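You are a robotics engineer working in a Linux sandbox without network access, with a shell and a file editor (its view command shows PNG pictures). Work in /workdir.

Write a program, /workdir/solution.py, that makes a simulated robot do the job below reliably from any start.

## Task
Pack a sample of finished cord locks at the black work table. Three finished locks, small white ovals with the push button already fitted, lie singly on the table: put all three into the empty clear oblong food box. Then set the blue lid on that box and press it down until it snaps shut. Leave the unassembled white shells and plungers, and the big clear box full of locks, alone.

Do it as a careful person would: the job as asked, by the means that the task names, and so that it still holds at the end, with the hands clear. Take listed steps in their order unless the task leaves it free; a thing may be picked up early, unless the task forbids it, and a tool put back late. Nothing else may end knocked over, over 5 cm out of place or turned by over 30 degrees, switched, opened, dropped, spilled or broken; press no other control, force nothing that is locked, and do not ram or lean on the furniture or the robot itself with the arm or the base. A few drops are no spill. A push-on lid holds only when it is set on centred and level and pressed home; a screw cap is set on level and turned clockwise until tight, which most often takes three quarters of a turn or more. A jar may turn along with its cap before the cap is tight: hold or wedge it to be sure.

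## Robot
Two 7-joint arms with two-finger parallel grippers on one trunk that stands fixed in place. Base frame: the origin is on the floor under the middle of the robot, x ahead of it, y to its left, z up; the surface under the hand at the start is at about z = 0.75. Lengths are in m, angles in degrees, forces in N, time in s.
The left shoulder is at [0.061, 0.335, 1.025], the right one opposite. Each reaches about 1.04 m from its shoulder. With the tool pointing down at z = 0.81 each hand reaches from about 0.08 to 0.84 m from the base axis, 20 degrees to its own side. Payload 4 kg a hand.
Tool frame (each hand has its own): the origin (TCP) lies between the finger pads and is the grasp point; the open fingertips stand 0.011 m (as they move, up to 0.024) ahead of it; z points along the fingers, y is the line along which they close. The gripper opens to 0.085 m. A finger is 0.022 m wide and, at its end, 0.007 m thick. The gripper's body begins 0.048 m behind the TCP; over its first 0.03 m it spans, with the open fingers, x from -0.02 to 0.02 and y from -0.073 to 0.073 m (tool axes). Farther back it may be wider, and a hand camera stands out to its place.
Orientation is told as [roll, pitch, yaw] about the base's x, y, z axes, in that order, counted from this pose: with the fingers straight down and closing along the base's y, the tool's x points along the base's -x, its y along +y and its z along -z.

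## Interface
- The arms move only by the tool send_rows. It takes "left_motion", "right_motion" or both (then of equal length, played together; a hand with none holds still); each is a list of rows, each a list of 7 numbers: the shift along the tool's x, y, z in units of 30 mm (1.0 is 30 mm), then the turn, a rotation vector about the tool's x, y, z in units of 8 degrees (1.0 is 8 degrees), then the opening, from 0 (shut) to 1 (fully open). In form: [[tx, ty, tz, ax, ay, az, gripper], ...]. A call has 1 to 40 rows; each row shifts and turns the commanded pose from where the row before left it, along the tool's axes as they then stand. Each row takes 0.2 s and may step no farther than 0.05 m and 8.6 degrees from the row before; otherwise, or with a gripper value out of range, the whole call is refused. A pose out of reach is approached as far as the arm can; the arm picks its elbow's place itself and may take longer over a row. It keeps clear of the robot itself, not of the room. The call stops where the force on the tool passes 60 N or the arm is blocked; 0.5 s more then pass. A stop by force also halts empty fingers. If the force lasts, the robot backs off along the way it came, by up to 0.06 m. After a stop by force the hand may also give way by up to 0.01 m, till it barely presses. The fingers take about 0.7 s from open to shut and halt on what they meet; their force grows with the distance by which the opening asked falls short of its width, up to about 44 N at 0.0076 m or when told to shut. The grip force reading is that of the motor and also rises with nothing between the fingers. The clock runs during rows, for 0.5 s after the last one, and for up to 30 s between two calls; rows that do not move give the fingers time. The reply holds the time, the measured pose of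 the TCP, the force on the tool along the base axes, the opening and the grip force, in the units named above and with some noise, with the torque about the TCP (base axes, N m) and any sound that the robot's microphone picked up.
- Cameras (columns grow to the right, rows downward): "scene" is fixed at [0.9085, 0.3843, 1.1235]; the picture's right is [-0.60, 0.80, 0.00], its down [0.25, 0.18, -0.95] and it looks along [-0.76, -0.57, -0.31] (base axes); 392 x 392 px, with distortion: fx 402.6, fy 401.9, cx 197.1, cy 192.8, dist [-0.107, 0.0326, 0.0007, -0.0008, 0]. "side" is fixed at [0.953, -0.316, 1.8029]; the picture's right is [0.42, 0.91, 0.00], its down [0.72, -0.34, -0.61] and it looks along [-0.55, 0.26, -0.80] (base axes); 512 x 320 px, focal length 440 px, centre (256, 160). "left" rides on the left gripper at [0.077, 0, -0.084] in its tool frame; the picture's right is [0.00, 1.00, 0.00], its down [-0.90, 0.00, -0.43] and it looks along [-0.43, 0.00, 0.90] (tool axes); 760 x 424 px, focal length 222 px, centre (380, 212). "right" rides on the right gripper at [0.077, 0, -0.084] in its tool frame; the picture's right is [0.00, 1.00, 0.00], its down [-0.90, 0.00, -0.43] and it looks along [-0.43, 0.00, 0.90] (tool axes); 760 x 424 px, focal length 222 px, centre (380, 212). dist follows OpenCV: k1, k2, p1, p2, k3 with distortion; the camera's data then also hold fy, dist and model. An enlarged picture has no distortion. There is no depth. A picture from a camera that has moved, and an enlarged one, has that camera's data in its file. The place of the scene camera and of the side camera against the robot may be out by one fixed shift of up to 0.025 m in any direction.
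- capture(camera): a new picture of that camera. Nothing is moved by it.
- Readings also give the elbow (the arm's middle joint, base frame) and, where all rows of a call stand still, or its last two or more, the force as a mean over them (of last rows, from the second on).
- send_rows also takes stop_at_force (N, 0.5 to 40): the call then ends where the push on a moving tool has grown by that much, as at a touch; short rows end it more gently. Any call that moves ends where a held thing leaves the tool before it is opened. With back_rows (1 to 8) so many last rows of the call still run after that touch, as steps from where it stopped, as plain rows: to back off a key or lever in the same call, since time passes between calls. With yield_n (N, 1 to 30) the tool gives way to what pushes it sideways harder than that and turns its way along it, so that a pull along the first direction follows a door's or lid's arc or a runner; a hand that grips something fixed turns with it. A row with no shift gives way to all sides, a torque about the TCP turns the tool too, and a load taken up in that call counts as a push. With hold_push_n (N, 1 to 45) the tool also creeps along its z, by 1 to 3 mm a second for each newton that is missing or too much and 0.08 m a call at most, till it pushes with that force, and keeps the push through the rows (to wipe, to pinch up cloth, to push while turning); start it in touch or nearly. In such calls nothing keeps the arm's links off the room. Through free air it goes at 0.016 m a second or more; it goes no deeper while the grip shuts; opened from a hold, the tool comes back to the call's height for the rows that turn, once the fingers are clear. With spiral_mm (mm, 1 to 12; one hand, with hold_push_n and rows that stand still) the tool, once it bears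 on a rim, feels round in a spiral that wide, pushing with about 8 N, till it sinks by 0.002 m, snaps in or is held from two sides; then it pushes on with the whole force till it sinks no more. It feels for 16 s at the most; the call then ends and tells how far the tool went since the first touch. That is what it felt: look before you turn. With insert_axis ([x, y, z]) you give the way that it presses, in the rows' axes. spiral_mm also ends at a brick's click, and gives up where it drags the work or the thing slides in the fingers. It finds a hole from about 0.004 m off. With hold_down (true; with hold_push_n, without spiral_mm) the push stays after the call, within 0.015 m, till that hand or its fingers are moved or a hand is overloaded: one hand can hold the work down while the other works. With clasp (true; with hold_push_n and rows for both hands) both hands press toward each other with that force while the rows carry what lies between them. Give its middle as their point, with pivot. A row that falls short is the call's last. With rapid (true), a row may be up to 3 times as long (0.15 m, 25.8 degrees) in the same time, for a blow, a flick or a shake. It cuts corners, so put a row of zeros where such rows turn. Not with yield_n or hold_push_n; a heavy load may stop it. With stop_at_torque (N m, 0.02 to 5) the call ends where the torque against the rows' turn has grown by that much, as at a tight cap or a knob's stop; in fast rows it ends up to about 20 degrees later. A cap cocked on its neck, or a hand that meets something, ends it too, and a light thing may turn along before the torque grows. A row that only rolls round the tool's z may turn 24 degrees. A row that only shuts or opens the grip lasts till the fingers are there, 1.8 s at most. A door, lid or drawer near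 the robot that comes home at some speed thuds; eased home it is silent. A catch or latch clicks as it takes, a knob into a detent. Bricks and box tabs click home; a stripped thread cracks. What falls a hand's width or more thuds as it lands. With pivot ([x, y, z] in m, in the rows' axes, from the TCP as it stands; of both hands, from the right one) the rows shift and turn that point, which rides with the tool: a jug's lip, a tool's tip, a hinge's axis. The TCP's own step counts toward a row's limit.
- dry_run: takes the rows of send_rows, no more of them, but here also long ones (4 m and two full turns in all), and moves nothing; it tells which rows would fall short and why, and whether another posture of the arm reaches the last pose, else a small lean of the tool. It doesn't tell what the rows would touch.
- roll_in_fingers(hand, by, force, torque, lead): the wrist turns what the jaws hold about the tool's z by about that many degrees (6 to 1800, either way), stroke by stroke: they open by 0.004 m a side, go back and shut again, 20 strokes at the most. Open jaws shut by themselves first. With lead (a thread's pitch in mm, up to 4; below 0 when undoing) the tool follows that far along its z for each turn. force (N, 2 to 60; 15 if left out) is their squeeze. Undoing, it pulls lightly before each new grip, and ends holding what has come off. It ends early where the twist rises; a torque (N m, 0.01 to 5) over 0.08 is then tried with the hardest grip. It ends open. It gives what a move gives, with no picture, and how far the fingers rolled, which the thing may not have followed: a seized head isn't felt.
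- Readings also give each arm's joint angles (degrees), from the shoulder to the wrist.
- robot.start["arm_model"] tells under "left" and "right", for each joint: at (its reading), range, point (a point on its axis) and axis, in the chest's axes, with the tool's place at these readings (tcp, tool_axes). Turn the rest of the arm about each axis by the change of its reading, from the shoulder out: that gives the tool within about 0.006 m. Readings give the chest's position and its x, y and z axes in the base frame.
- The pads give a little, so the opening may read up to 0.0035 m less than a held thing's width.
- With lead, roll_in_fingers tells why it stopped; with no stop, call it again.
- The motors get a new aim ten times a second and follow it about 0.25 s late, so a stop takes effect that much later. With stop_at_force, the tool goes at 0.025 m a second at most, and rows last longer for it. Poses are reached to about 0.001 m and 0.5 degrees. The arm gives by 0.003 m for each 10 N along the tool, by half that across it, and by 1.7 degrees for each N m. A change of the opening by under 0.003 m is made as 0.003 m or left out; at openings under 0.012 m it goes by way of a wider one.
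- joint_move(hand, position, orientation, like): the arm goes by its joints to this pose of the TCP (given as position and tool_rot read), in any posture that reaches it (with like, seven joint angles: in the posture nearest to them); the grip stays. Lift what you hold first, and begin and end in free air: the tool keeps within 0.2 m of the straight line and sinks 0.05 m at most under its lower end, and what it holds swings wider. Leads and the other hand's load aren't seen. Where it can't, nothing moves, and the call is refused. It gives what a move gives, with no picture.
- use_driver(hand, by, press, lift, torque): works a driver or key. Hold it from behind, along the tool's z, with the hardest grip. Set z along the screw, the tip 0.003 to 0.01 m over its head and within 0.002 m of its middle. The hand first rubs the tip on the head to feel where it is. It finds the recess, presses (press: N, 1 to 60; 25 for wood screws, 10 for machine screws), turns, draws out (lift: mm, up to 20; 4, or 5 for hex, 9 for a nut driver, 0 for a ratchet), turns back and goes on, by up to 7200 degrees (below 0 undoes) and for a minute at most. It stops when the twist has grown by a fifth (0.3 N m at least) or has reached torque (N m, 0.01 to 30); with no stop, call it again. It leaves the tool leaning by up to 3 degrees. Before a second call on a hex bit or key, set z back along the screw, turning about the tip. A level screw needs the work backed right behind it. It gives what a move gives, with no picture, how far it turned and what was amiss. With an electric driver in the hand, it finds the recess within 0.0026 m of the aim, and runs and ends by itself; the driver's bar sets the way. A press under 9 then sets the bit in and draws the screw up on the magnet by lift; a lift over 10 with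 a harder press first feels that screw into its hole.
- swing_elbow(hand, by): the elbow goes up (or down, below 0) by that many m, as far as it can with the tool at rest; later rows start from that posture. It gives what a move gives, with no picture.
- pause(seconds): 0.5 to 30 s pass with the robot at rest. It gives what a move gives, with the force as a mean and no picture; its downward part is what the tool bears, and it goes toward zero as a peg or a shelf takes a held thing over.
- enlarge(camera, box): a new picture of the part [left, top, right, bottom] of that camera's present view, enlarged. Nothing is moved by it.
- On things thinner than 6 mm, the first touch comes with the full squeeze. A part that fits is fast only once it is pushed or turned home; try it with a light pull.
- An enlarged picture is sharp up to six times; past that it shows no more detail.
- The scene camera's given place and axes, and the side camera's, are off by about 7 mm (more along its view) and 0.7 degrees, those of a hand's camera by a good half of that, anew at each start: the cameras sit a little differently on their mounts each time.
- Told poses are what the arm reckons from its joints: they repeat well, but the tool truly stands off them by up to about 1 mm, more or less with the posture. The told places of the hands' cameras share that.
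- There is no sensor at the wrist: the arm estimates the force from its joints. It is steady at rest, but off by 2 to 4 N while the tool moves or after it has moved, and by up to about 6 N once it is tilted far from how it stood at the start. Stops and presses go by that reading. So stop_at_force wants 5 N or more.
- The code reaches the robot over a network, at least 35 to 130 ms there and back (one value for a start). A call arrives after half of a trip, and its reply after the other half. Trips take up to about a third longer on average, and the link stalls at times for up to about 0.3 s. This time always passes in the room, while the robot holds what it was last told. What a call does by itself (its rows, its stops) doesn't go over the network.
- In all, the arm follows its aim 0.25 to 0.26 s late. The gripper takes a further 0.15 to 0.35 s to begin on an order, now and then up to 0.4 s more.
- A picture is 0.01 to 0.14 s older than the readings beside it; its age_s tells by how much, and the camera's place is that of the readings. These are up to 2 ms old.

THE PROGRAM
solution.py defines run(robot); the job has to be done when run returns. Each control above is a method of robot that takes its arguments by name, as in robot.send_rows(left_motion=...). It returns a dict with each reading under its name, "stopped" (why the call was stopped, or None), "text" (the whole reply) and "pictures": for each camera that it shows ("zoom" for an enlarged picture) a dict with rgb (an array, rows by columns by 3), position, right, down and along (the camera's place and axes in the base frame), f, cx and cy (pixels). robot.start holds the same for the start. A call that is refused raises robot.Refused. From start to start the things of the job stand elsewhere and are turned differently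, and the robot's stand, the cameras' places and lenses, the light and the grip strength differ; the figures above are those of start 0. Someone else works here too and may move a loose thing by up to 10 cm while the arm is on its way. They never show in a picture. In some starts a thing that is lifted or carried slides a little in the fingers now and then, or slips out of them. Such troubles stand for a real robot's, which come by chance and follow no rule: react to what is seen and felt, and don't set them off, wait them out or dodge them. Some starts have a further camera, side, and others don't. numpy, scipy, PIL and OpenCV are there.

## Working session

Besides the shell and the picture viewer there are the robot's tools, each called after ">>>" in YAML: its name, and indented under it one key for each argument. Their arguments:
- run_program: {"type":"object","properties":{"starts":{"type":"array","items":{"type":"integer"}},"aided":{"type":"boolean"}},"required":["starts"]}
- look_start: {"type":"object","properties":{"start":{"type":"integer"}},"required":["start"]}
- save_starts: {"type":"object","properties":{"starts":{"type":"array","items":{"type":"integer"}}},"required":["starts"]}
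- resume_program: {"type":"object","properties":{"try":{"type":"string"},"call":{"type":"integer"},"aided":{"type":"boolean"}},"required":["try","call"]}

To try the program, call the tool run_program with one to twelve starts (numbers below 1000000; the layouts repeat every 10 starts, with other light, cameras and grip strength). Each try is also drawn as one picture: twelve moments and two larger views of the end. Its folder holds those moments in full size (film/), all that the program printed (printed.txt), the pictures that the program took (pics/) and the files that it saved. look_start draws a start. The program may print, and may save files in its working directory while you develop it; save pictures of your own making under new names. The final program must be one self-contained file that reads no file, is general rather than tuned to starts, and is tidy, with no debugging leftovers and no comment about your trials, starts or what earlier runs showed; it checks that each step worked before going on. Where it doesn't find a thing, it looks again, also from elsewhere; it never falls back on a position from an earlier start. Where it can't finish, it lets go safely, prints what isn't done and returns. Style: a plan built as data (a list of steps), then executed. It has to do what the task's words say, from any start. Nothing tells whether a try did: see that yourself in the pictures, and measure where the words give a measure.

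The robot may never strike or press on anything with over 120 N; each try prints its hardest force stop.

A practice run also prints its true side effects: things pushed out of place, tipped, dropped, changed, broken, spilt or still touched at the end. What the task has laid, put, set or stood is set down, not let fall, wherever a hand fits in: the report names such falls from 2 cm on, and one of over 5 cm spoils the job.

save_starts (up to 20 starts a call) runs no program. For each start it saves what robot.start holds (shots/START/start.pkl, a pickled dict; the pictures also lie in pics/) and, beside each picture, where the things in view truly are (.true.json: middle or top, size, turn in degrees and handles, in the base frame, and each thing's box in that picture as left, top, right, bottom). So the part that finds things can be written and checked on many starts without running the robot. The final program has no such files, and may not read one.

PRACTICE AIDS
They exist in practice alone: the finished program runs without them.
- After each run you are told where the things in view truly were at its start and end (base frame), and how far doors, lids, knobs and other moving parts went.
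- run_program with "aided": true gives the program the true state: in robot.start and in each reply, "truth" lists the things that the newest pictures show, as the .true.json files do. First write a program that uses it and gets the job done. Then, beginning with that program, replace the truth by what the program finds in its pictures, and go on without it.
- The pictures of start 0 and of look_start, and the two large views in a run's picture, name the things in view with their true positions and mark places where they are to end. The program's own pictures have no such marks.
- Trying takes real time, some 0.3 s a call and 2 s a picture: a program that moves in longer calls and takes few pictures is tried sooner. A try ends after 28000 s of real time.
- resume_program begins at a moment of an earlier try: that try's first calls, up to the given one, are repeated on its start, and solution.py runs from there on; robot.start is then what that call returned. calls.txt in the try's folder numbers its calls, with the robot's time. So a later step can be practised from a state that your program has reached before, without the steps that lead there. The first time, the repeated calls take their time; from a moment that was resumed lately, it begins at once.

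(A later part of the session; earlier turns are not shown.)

```bash
cd /workdir; ls; ls dev runs shots dbg; cat dev/base.py; cat dev/e5.py
```

```text
dbg
dev
pics
runs
shots
solution.py
start0
dbg:
m.png
m2.png
m_left.png
m_right.png
m_scene.png

dev:
base.py
e1.py
e2.py
e3.py
e4.py
e5.py
e6.py
e7.py
e8.py
mont.py

runs:
002_start0
003_start0
004_start0
005_start0
006_start0
007_start0
008_start0
009_start0
010_start0
011_start0
012_start0

shots:
0
1
10
11
12
13
14
15
16
17
18
19
2
3
4
5
6
7
8
9
import numpy as np, cv2, pickle, time
from scipy.spatial.transform import Rotation as Rot
R0 = np.diag([-1.0, 1.0, -1.0])
def rpy(r=0,p=0,y=0):
    return Rot.from_euler('xyz',[r,p,y],degrees=True).as_matrix() @ R0
def to_rpy(R):
    return Rot.from_matrix(R@R0.T).as_euler('xyz',degrees=True)
def rv(*a): return Rot.from_rotvec(np.radians(a)).as_matrix()
class Bot:
    def __init__(s, robot, cmd=None):
        s.r=robot; s.last=robot.start
        if 'left_position' not in s.last: s.last=robot.pause(seconds=0.5)
        s.grip={h:min(1,s.last[h+'_gripper_width']/0.085) for h in('left','right')}; s.n=0
        s.cmd={h:s.pose(h) for h in('left','right')}
    def pose(s,h):
        return np.array(s.last[h+'_position']), rpy(*s.last[h+'_tool_rot'])
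    def move(s,h,q,Q=None,g=None,step=0.04,turn=8.0,still=0,quiet=False,**kw):
        if g is not None: s.grip[h]=g
        g=s.grip[h]; p,R=s.cmd[h]; p0,Rs=p,R; rows=[]
        q=np.array(q,float); Q=R if Q is None else Q
        w=Rot.from_matrix(R.T@Q).as_rotvec()
        k=max(1,int(np.ceil(max(np.linalg.norm(q-p)/step,np.degrees(np.linalg.norm(w))/turn))))
        d=(q-p)/k
        for i in range(k):
            rows.append([float(v) for v in [*(R.T@d/0.03),*(np.degrees(w)/k/8),g]])
            R=R@Rot.from_rotvec(w/k).as_matrix()
        rows+=[[0]*6+[g]]*still
        for i in range(0,len(rows),40):
            s.last=s.r.send_rows(**{h+'_motion':rows[i:i+40]},**kw)
            if s.last['stopped']: break
        if s.last['stopped']:
            t=np.clip((s.pose(h)[0]-p0)@(q-p0)/max((q-p0)@(q-p0),1e-12),0,1)
            s.cmd[h]=(p0+t*(q-p0),Rs@Rot.from_rotvec(w*t).as_matrix())
        else: s.cmd[h]=(q,Q)
        if not quiet: s.show(h,'move %s'%np.round(q,4))
        return s.last
    def hold(s,h,g,n=1,**kw):
        s.grip[h]=g
        s.last=s.r.send_rows(**{h+'_motion':[[0]*6+[g]]*n},**kw); s.show(h,'grip %.2f'%g); return s.last
    def show(s,h,t=''):
        l=s.last
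        extra=l['text'].split('chest axes')[1].split('\n',1)[1:] 
        print(t,'|',l['time_s'],h[0],l[h+'_position'],l[h+'_tool_rot'],'F',l[h+'_wrist_force'],'M',l[h+'_moment'],'w',l[h+'_gripper_width'],l[h+'_grip_force'],[e.replace('the force on the tool changed by as much as was asked; the commanded pose now lies on the row\'s line, as far along as the tool got','F') for e in extra])
    def snap(s,cam,name,box=None):
        r=s.r.capture(camera=cam) if box is None else s.r.enlarge(camera=cam,box=box)
        pic=r['pictures'][cam if box is None else 'zoom']
        pickle.dump({'pic':pic,'truth':r.get('truth'),'read':{k:v for k,v in s.last.items() if k not in('pictures','truth')}},open(name+'.pkl','wb'))
        cv2.imwrite(name+'.png',pic['rgb'][:,:,::-1]); return r
    def truth(s,name,rep=None):
        t=(rep or s.r.start)['truth']
        return [o for o in t if o['name']==name]
    def tr(s,cam='scene'):
        r=s.r.capture(camera=cam)
        o=[(o['name'],o['centre'],o['yaw'],o['tilt']) for o in r['truth'] if o['name'] in('lid','lidded box')]
        print('   TRUTH',o); return o
    def path(s,h,wps,still=0,quiet=False,**kw):
        """wps: list of (p,R): one row each"""
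        g=s.grip[h]; p,R=s.cmd[h]; rows=[]; pts=[(p,R)]+list(wps)
        for q,Q in wps:
            rows.append([float(v) for v in [*(R.T@(q-p)/0.03),*(np.degrees(Rot.from_matrix(R.T@Q).as_rotvec())/8),g]]); p,R=q,Q
        rows+=[[0]*6+[g]]*still
        s.last=s.r.send_rows(**{h+'_motion':rows},**kw)
        if s.last['stopped']:
            import re
            k=min(int(re.search(r'row (\d+)',s.last['stopped']).group(1)),len(wps))
            (p0,Rs),(q,Q)=pts[k-1],pts[k]
            t=np.clip((s.pose(h)[0]-p0)@(q-p0)/max((q-p0)@(q-p0),1e-12),0,1)
            s.cmd[h]=(p0+t*(q-p0),Rs@Rot.from_rotvec(Rot.from_matrix(Rs.T@Q).as_rotvec()*t).as_matrix())
        else: s.cmd[h]=(p,R)
        if not quiet: s.show(h,'path')
        return s.last
LID_IN_TOOL=np.array([0,-0.0428,0.038])
def hook_pose(box,yaw,ox,oy,d,al,be):
    B=rpy(0,0,yaw); R=B@rv(-al,-be,0)
    corner=box+B@np.array([0.081+ox/1000,-0.045-oy/1000,d/1000])
    return corner-R@(LID_IN_TOOL+[0.0815,-0.0455,0]),R
def regrasp(b,h):
    p,R=b.cmd[h]
    b.move(h,p+[0,0,0.03],quiet=True)
    R=rpy(0,0,10)@rv(0,3.4,0)
    b.move(h,[0.42,0.145,0.87],R,step=0.02,quiet=True)
    b.move(h,[0.42,0.145,0.80],R,step=0.02,quiet=True)
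    b.move(h,[0.42,0.145,0.7935],R,step=0.002,quiet=True)
    b.hold(h,0.25,2)
    b.move(h,[0.42,0.145,0.7925],R,step=0.002,quiet=True,still=1)
    b.hold(h,0,2)
    b.move(h,[0.42,0.145,0.875],R,step=0.02,quiet=True)
    b.move(h,[0.42,0.145,0.875],rpy(0,0,10),step=0.02,still=2); b.tr()
def run(robot):
    b=Bot(robot); h='left'; b.grip[h]=0
    way=np.array([(5,5,-8,8,3.5),(5,5,7,8,3.5),(5,-3,7,8,3.5),(5,-4,5.5,4,2.9),(5,-6,5.5,0,2.9),(5,-5.6,6,0,3.5),(-3,-5.6,6,0,3.5),(-5,-5.6,4.5,0,0)],float)
    ns=[5,6,4,8,1,6,8]
    for ex,ey,ea,ez in [(0,0,0,0),(2,2,0,0),(-2,-2,0,0),(0,0,1.5,0),(0,0,-1.5,0),(2,-2,1,1),(-2,2,-1,-1),(1,1,0.5,-1.5),(-1,-1,-0.5,1.5)]:
        t={o[0]:o for o in b.tr()}
        box=np.array(t['lidded box'][1]); box[2]=0.811; yaw=t['lidded box'][2]; yaw=(yaw+90)%180-90
        box=box+rpy(0,0,yaw)@[ex/1000,ey/1000,ez/1000]; yaw+=ea
        print('=== trial',ex,ey,ea,ez)
        b.move(h,*hook_pose(box,yaw,*way[0]),step=0.01,turn=3,still=2,quiet=True)
        wps=[]
        for a,c,n in zip(way,way[1:],ns):
            wps+=[hook_pose(box,yaw,*(a+(c-a)*(i+1)/n)) for i in range(n)]
        b.path(h,wps[:23],stop_at_force=6); b.tr()
        if not b.last['stopped']: b.path(h,wps[23:],stop_at_force=6); b.tr()
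        if not b.last['stopped']: b.move(h,*hook_pose(box,yaw,-4.5,-5.5,14,0,0),step=0.002,stop_at_force=5)
        t={o[0]:o for o in b.tr()}
        ok=t['lid'][1][2]<0.8125
        print('RESULT',ok)
        b.snap('scene','s%d'%b.n,[120,190,220,290]); b.n+=1
        b.move(h,b.cmd[h][0]+[0,0,0.022],step=0.003,quiet=True)
        if not ok: regrasp(b,h)
```

```bash
cd /workdir; cat dev/e3.py; cat dev/e8.py; cat dev/mont.py
```

```text
def tr(b,name):
    r=b.r.capture(camera='side' if 'side' in b.r.start['pictures'] else 'scene')
    o=b.truth(name,r); print('   TRUTH',o); return o
def run(robot):
    b=Bot(robot)
    lid=np.array(b.truth('lid')[0]['centre']); bx=b.truth('lidded box')[0]; box=np.array(bx['centre'])
    byaw=bx['yaw']%180
    locks=[np.array(o['centre']) for o in b.truth('finished cord lock')]
    u=np.array([np.cos(np.radians(byaw)),np.sin(np.radians(byaw)),0]); v=np.array([-u[1],u[0],0])
    h='left'
    b.move('right',[0.4,-0.45,1.05],rpy())
    slots=[(-0.02,-0.012),(0.02,-0.012),(0,0.014)]
    for L,(a,c) in zip(locks,slots):
        R=rpy()
        b.move(h,[L[0],L[1],0.87],R,g=0.5)
        b.move(h,[L[0],L[1],0.785],R,still=1)
        b.move(h,[L[0],L[1],0.7758],R,step=0.004,still=1,stop_at_force=8)
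        b.hold(h,0.2,1); b.hold(h,0.2,2)
        b.move(h,[L[0],L[1],0.86],R)
        b.snap(h,'held%d'%b.n); b.n+=1
        R=rpy(0,0,(byaw+90)%180 if (byaw+90)%180<150 else (byaw+90)%180-180)
        P=box+a*u+c*v
        b.move(h,[P[0],P[1],0.86],R)
        b.move(h,[P[0],P[1],0.79],R,step=0.01,stop_at_force=8)
        b.move(h,[P[0],P[1],0.775],R,step=0.003,stop_at_force=6)
        b.snap(h,'in%d'%b.n); b.snap('scene','ins%d'%b.n,[120,190,220,290])
        b.hold(h,0.38,1); b.hold(h,0.38,2)
        b.move(h,[P[0],P[1],0.87],R)
        tr(b,'finished cord lock')
    b.snap(h,'filled')
    R=Rot.from_euler('x',-3.2,degrees=True).as_matrix()@rpy(0,0,90)
    G=np.array([lid[0]-0.0435,lid[1],0.7688])
    n=-R[:,2]
    b.move(h,G+n*0.10,R,g=0.3)
    b.move(h,G+n*0.034,R,still=1)
    r=b.move(h,G+n*0.02,R,step=0.002,stop_at_force=6)
    p,_=b.pose(h)
    b.move(h,p+n*0.0007,R,still=1)
    b.hold(h,0,1); b.hold(h,0,2)
    b.snap(h,'lid0'); tr(b,'lid')
    b.move(h,p+n*0.03,R,step=0.01,still=1)
    b.snap(h,'lid1'); tr(b,'lid')
    b.move(h,p+n*0.08,rpy(0,0,90),step=0.02,still=1)
    b.snap(h,'lid2'); tr(b,'lid')
    R=rpy(0,0,byaw)
    P=box+0.0435*R[:,1]
    b.move(h,[P[0],P[1],0.875],R,step=0.02,still=2)
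    b.snap(h,'lid3'); tr(b,'lid'); b.snap('scene','lid3s',[120,180,220,280])
    r=b.move(h,[P[0],P[1],0.82],R,step=0.003,stop_at_force=6)
    print(r['text'])
    b.snap(h,'lid4'); tr(b,'lid'); tr(b,'lidded box'); b.snap('scene','lid4s',[120,190,220,290])
    b.hold(h,0.3,1); b.hold(h,0.3,2)
    b.move(h,[P[0],P[1],0.88],R)
    b.snap(h,'lid5'); tr(b,'lid'); b.snap('scene','lid5s',[120,190,220,290])
    b.move(h,[box[0],box[1],0.86],R,g=0,still=2)
    r=b.move(h,[box[0],box[1],0.82],R,step=0.003,stop_at_force=6)
    for k in range(10):
        p,_=b.pose(h)
        b.last=robot.send_rows(left_motion=[[0,0,0.0015/0.03,0,0,0,0]]+[[0]*7]*2); b.show(h,'press'); print(b.last['text'].split('chest axes')[1])
        if b.last['left_wrist_force'][2]>42: break
    b.move(h,[box[0],box[1],0.9],R)
    b.snap(h,'lid6'); tr(b,'lid'); b.snap('scene','lid6s',[120,190,220,290])
def run(robot):
    b=Bot(robot); h='left'
    p=np.array([0.3779,-0.0413,0.845]); R=b.cmd[h][1]
    b.move(h,p+[0,0,0.02],R,g=0.3,still=2)
    b.move(h,[p[0],p[1],0.8385],R,step=0.004,still=2)
    b.hold(h,0,2)
    b.move(h,[p[0],p[1],0.855],R,step=0.002,still=2); b.tr()
    b.snap('scene','p',[120,190,220,290])
    b.move(h,[p[0],p[1],0.8425],R,step=0.002,still=2)
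    b.hold(h,0.3,2)
    b.move(h,[p[0],p[1],0.87],R); b.tr()
    b.move(h,[0.384,-0.083,0.85],R,g=0,still=2)
    for z in (0.838,0.83,0.82,0.81,0.805): b.move(h,[0.384,-0.083,z],R,step=0.002,still=2)
    b.move(h,[0.384,-0.083,0.87],R); b.tr()
import sys, cv2, numpy as np
def mont(files,out,cols=2,scale=1.0):
    ims=[cv2.imread(f) if isinstance(f,str) else f for f in files]
    ims=[cv2.resize(i,None,fx=scale,fy=scale,interpolation=cv2.INTER_AREA if scale<1 else cv2.INTER_CUBIC) for i in ims]
    h=max(i.shape[0] for i in ims); w=max(i.shape[1] for i in ims)
    rows=(len(ims)+cols-1)//cols
    M=np.zeros((rows*h,cols*w,3),np.uint8)
    for k,i in enumerate(ims): M[k//cols*h:k//cols*h+i.shape[0],k%cols*w:k%cols*w+i.shape[1]]=i
    cv2.imwrite(out,M)
if __name__=='__main__':
    mont(sys.argv[4:],sys.argv[1],int(sys.argv[2]),float(sys.argv[3]))
```

View /workdir/start0/pics/000_left.png

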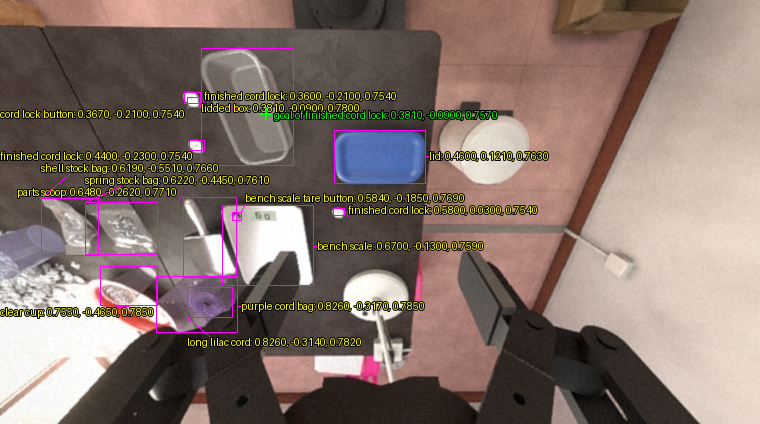

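View /workdir/dbg/m_right.png

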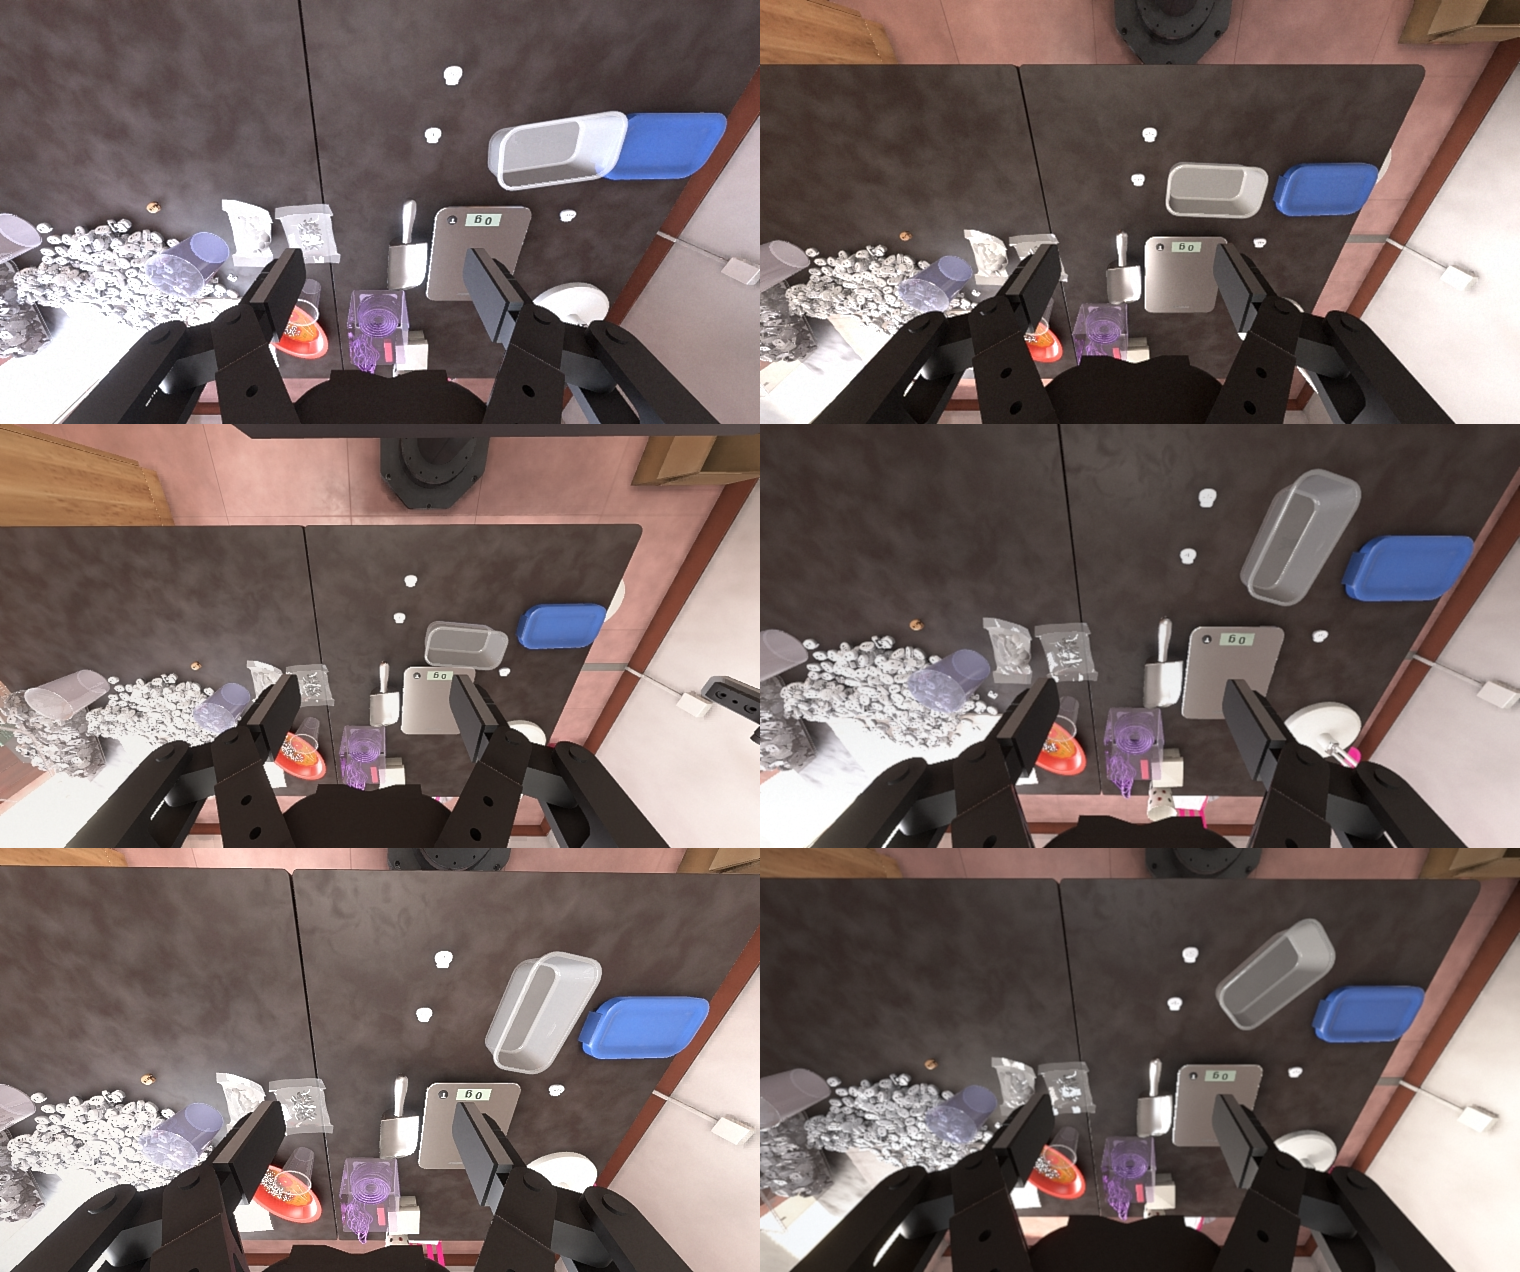

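```bash
cd /workdir; ls runs/002_start0 runs/004_start0 runs/009_start0; python3 - <<'E'
import pickle,json,glob
s=pickle.load(open('shots/0/start.pkl','rb'))
print(s.keys())
for k,p in s['pictures'].items():
    print(k,{a:(b if a!='rgb' else b.shape) for a,b in p.items()})
for st in range(10):
    T={}
    for f in sorted(glob.glob(f'shots/{st}/pics/*.true.json')):
        for o in json.load(open(f))['things']:
            T[(o['name'],tuple(o['centre']))]=o
    print('---',st)
    for o in T.values():
        if st==0 or o['name'] in ('lid','lidded box','finished cord lock'): print(o['name'],o['centre'],o['size'],o['yaw'],o['tilt'])
E
```

```text
runs/002_start0:
a_top.pkl
a_top.png
a_topz.pkl
a_topz.png
b_side.pkl
b_side.png
b_sidez.pkl
b_sidez.png
c_tab.pkl
c_tab.png
c_tabz.pkl
c_tabz.png
calls.txt
d_lock.pkl
d_lock.png
d_lockz.pkl
d_lockz.png
e_box.pkl
e_box.png
e_boxz.pkl
e_boxz.png
f_scenez.pkl
f_scenez.png
film
film.png
g_scenez.pkl
g_scenez.png
pics
printed.txt
solution.py

runs/004_start0:
calls.txt
filled.pkl
filled.png
film
film.png
held0.pkl
held0.png
held1.pkl
held1.png
held2.pkl
held2.png
in1.pkl
in1.png
in2.pkl
in2.png
in3.pkl
in3.png
ins1.pkl
ins1.png
ins2.pkl
ins2.png
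ins3.pkl
ins3.png
lid0.pkl
lid0.png
lid1.pkl
lid1.png
lid2.pkl
lid2.png
lid3.pkl
lid3.png
lid3s.pkl
lid3s.png
lid4.pkl
lid4.png
lid4s.pkl
lid4s.png
lid5.pkl
lid5.png
lid5s.pkl
lid5s.png
lid6.pkl
lid6.png
lid6s.pkl
lid6s.png
pics
printed.txt
solution.py

runs/009_start0:
a.pkl
a.png
al.pkl
al.png
b.pkl
b.png
bl.pkl
bl.png
calls.txt
film
film.png
pics
printed.txt
solution.py
dict_keys(['stopped', 'text', 'time_s', 'left_position', 'left_tool_rot', 'left_wrist_force', 'left_moment', 'left_gripper_width', 'left_grip_force', 'left_joint angles', 'left_elbow', 'right_position', 'right_tool_rot', 'right_wrist_force', 'right_moment', 'right_gripper_width', 'right_grip_force', 'right_joint angles', 'right_elbow', 'chest position', 'chest axes', 'pictures', 'arm_model'])
scene {'position': array([0.9085, 0.3843, 1.1235]), 'right': array([-0.5978,  0.8017,  0.    ]), 'down': array([ 0.248 ,  0.1849, -0.9509]), 'along': array([-0.7623, -0.5685, -0.3094]), 'f': 402.6, 'cx': 197.1, 'cy': 192.8, 'fy': 401.9, 'dist': array([-0.107 ,  0.0326,  0.0007, -0.0008,  0.    ]), 'model': 'radial', 'age_s': 0.027, 'rgb': (392, 392, 3)}
right {'position': array([ 0.3905, -0.2785,  1.1218]), 'right': array([9.0e-04, 1.0e+00, 1.5e-03]), 'down': array([ 0.9026, -0.0014,  0.4304]), 'along': array([ 0.4304,  0.001 , -0.9026]), 'f': 222.3, 'cx': 380.0, 'cy': 212.0, 'age_s': 0.037, 'rgb': (424, 760, 3)}
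left {'position': array([0.3679, 0.1162, 1.1964]), 'right': array([-1.2e-03,  1.0e+00, -7.0e-04]), 'down': array([0.9017, 0.0013, 0.4322]), 'along': array([ 4.322e-01, -1.000e-04, -9.017e-01]), 'f': 222.3, 'cx': 380.0, 'cy': 212.0, 'age_s': 0.022, 'rgb': (424, 760, 3)}
side {'position': array([ 0.953 , -0.316 ,  1.8029]), 'right': array([0.424 , 0.9057, 0.    ]), 'down': array([ 0.7204, -0.3372, -0.6061]), 'along': array([-0.5489,  0.257 , -0.7954]), 'f': 439.6, 'cx': 256.0, 'cy': 160.0, 'age_s': 0.022, 'rgb': (320, 512, 3)}
--- 0
finished cord lock [0.58, 0.03, 0.754] [0.024, 0.007, 0.017] 90.0 90
lidded box [0.381, -0.09, 0.78] [0.162, 0.09, 0.061] -170.0 0
finished cord lock [0.44, -0.23, 0.754] [0.024, 0.007, 0.017] 90.0 90
finished cord lock [0.36, -0.21, 0.754] [0.024, 0.007, 0.017] 90.0 90Traceback (most recent call last):
  File "<stdin>", line 13, in <module>
KeyError: 'size'
```

```bash
cd /workdir; python3 dev/mont.py dbg/m.png 2 1.0 runs/002_start0/{a_top,a_topz,e_box,e_boxz,d_lock,d_lockz}.png; python3 dev/mont.py dbg/m2.png 2 1.0 runs/004_start0/{held0,filled,lid0,lid2,lid3,lid6}.png
```

```text
(no output)
```

View /workdir/dbg/m.png

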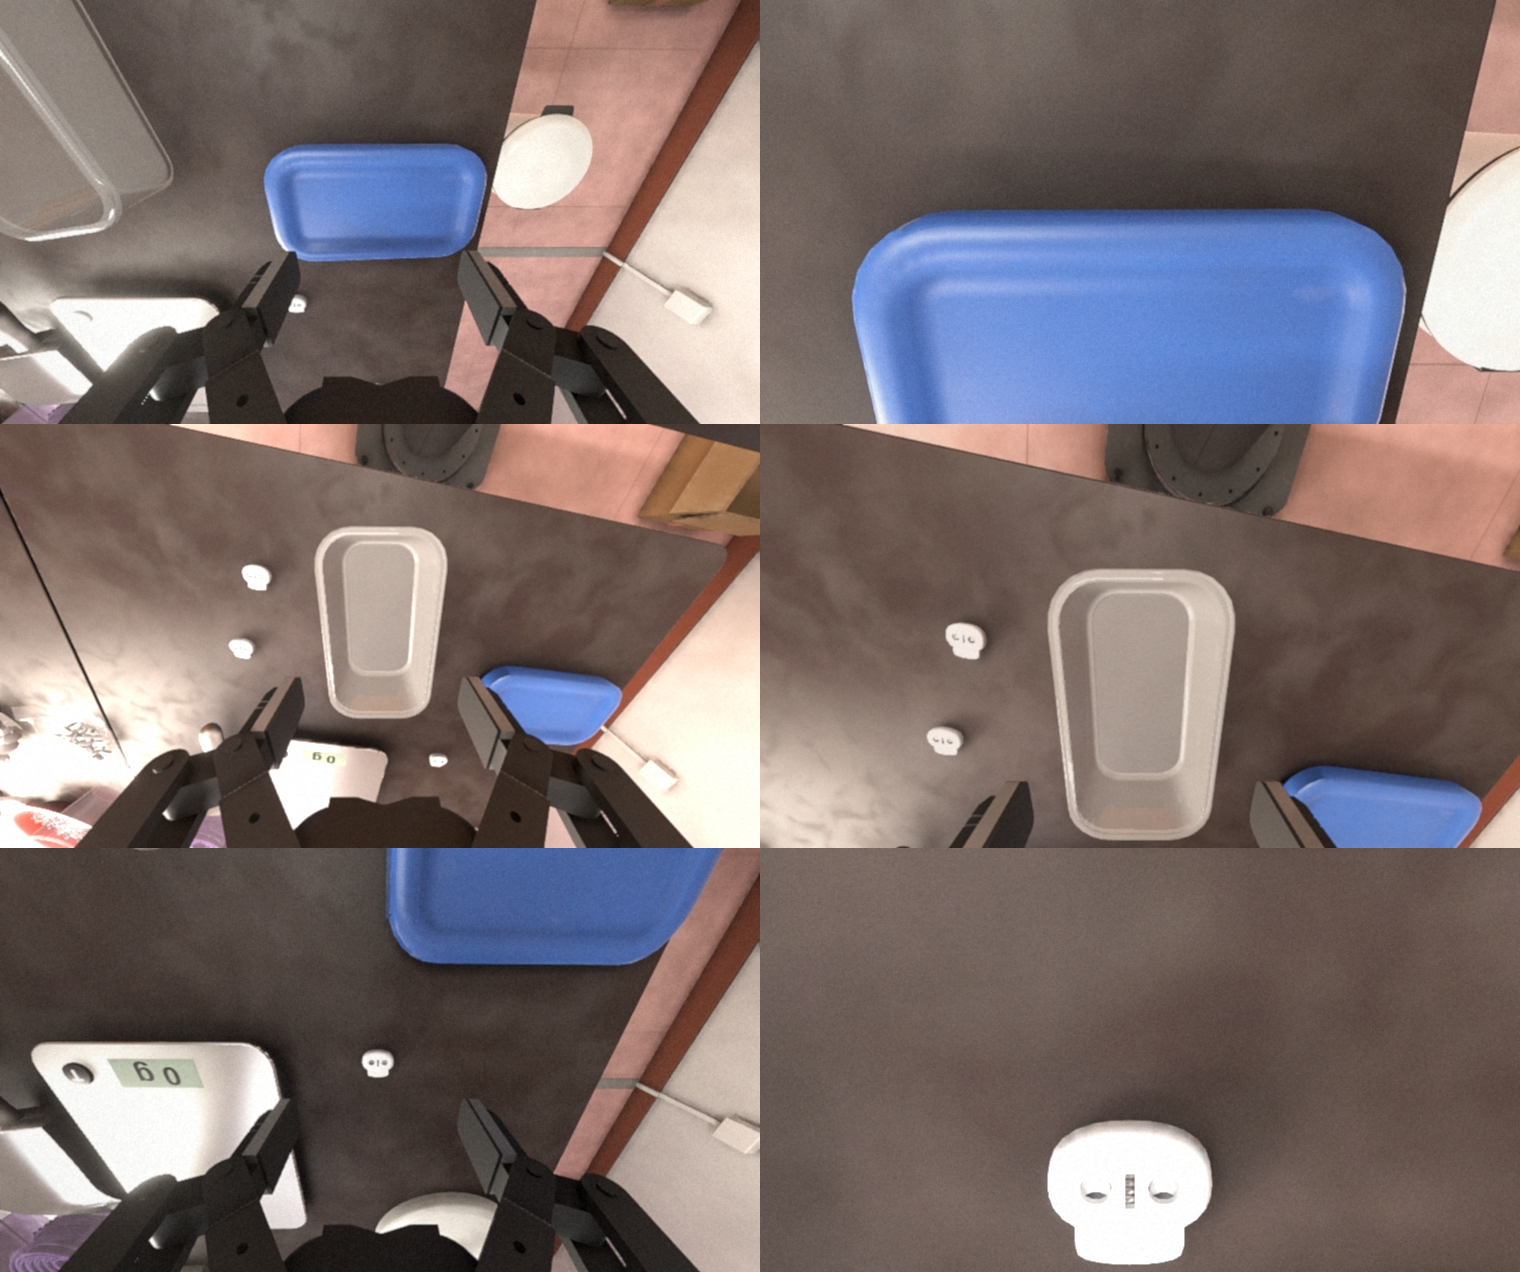

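View /workdir/dbg/m2.png

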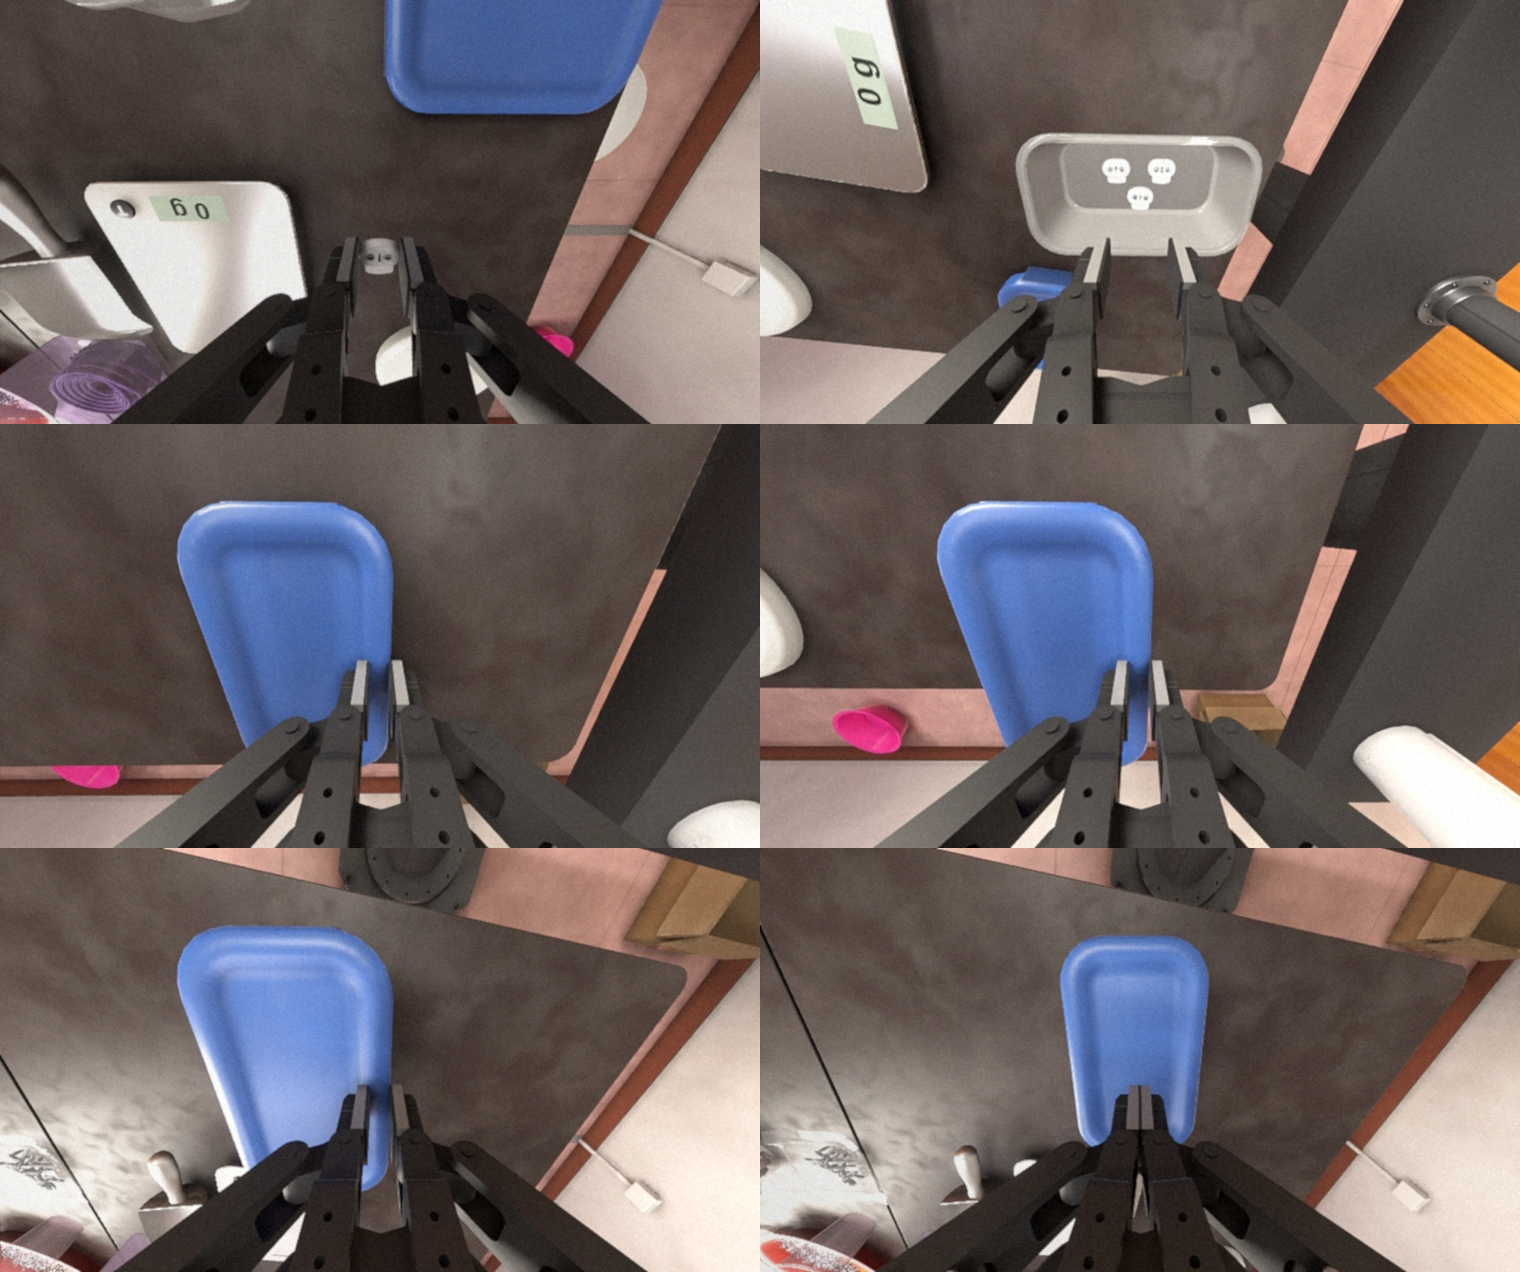

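```bash
cd /workdir; python3 - <<'E'
import pickle,json,glob
for n in ('e_box','e_boxz','d_lockz'):
    d=pickle.load(open(f'runs/002_start0/{n}.pkl','rb'))
    print({a:(b if a!='rgb' else b.shape) for a,b in d['pic'].items()})
print(d['read']['text'])
for st in range(10):
    T={}
    for f in sorted(glob.glob(f'shots/{st}/pics/*.true.json')):
        for o in json.load(open(f))['things']:
            T[(o['name'],tuple(o['centre']))]=o
    print('---',st)
    for o in T.values():
        if st==0 or o['name'] in ('lid','lidded box'): print(o['name'],o['centre'],o.get('size'),o.get('yaw'),o.get('tilt'))
E
grep -n "enlarge" runs/002_start0/calls.txt | head -3; grep -n snap dev/e2.py dev/e1.py | head
```

```text
{'position': array([ 0.3049, -0.1035,  0.9636]), 'right': array([-1.686e-01,  9.857e-01,  6.000e-04]), 'down': array([0.8887, 0.1518, 0.4326]), 'along': array([ 0.4264,  0.0735, -0.9016]), 'f': 222.3, 'cx': 380.0, 'cy': 212.0, 'age_s': 0.026, 'rgb': (424, 760, 3)}
{'position': array([ 0.3049, -0.1034,  0.9637]), 'right': array([-1.686e-01,  9.857e-01,  6.000e-04]), 'down': array([0.8887, 0.1518, 0.4327]), 'along': array([ 0.4264,  0.0735, -0.9016]), 'f': 314.2, 'cx': 380.0, 'cy': 299.6, 'age_s': 0.042, 'rgb': (424, 760, 3)}
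{'position': array([0.5041, 0.0292, 0.9144]), 'right': array([-0.0028,  1.    ,  0.0017]), 'down': array([0.9043, 0.0018, 0.4269]), 'along': array([ 0.4269,  0.0027, -0.9043]), 'f': 1178.3, 'cx': 380.0, 'cy': 328.6, 'age_s': 0.048, 'rgb': (424, 760, 3)}
5.30 times; it has an f, cx and cy of its own
--- 0
finished cord lock [0.58, 0.03, 0.754] [0.024, 0.007, 0.017] 90.0 90
lidded box [0.381, -0.09, 0.78] [0.162, 0.09, 0.061] -170.0 0
finished cord lock [0.44, -0.23, 0.754] [0.024, 0.007, 0.017] 90.0 90
finished cord lock [0.36, -0.21, 0.754] [0.024, 0.007, 0.017] 90.0 90
cord lock button [0.447, -0.23, 0.754] None None None
bench scale tare button [0.584, -0.185, 0.769] None None None
cord lock button [0.367, -0.21, 0.754] None None None
parts scoop [0.648, -0.262, 0.771] [0.219, 0.075, 0.041] -180.0 0
lid [0.46, 0.121, 0.763] [0.17, 0.098, 0.017] 90.0 3
spring stock bag [0.622, -0.445, 0.761] None None None
bench scale [0.67, -0.13, 0.759] [0.17, 0.22, 0.018] -90.0 0
cord lock button [0.587, 0.03, 0.754] None None None
shell stock bag [0.619, -0.551, 0.766] None None None
clear cup [0.755, -0.465, 0.785] [0.068, 0.066, 0.07] 90.0 0
purple cord bag [0.826, -0.317, 0.785] None None None
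long lilac cord [0.826, -0.314, 0.782] None None None
--- 1
lidded box [0.461, -0.016, 0.78] [0.162, 0.09, 0.061] -81.0 0
lid [0.46, 0.171, 0.763] [0.17, 0.098, 0.017] 90.0 3
--- 2
lidded box [0.498, -0.001, 0.78] [0.162, 0.09, 0.061] -92.0 0
lid [0.51, 0.22, 0.763] [0.17, 0.098, 0.017] 90.0 3
--- 3
lidded box [0.541, -0.047, 0.78] [0.162, 0.09, 0.061] -95.0 0
lid [0.51, 0.17, 0.763] [0.17, 0.098, 0.017] 90.0 3
--- 4
lidded box [0.423, -0.042, 0.78] [0.162, 0.09, 0.061] 165.0 0
lid [0.46, 0.171, 0.763] [0.17, 0.098, 0.017] 90.0 3
--- 5
lidded box [0.485, -0.029, 0.78] [0.162, 0.09, 0.061] 170.0 0
lid [0.51, 0.171, 0.763] [0.17, 0.098, 0.017] 90.0 3
--- 6
lidded box [0.446, -0.041, 0.78] [0.162, 0.09, 0.061] -46.0 0
lid [0.51, 0.171, 0.763] [0.17, 0.098, 0.017] 90.0 3
--- 7
lidded box [0.395, -0.053, 0.78] [0.162, 0.09, 0.061] -170.0 0
lid [0.46, 0.17, 0.763] [0.17, 0.098, 0.017] 90.0 3
--- 8
lidded box [0.508, -0.061, 0.78] [0.162, 0.09, 0.061] 166.0 0
lid [0.51, 0.171, 0.763] [0.17, 0.098, 0.017] 90.0 3
--- 9
lidded box [0.334, 0.009, 0.78] [0.162, 0.09, 0.061] 25.0 0
lid [0.46, 0.221, 0.763] [0.17, 0.098, 0.017] 90.0 3
3:3 2.2 s enlarge
6:6 5.0 s enlarge
10:10 9.5 s enlarge
dev/e2.py:27:    b.snap('left','a'); b.snap('left','az',[230,120,530,300])
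dev/e2.py:31:    b.snap('right','b'); b.snap('right','bz',[280,180,480,300])
dev/e1.py:7:    r=b.snap('left','a_top'); print(r['text']); print(r.keys())
dev/e1.py:8:    r=b.snap('left','a_topz',[230,60,530,230]); print(r['text'], r['pictures']['zoom']['rgb'].shape)
dev/e1.py:10:    b.snap('left','b_side'); b.snap('left','b_sidez',[180,80,580,300])
dev/e1.py:13:    b.snap('left','c_tab'); b.snap('left','c_tabz',[280,80,580,250])
dev/e1.py:16:    b.snap('left','d_lock'); b.snap('left','d_lockz',[320,150,440,230])
dev/e1.py:19:    b.snap('right','e_box'); b.snap('right','e_boxz',[230,0,530,300])
dev/e1.py:20:    b.snap('scene','f_scenez',[170,260,320,380])
dev/e1.py:21:    b.snap('scene','g_scenez',[120,205,220,295])
```

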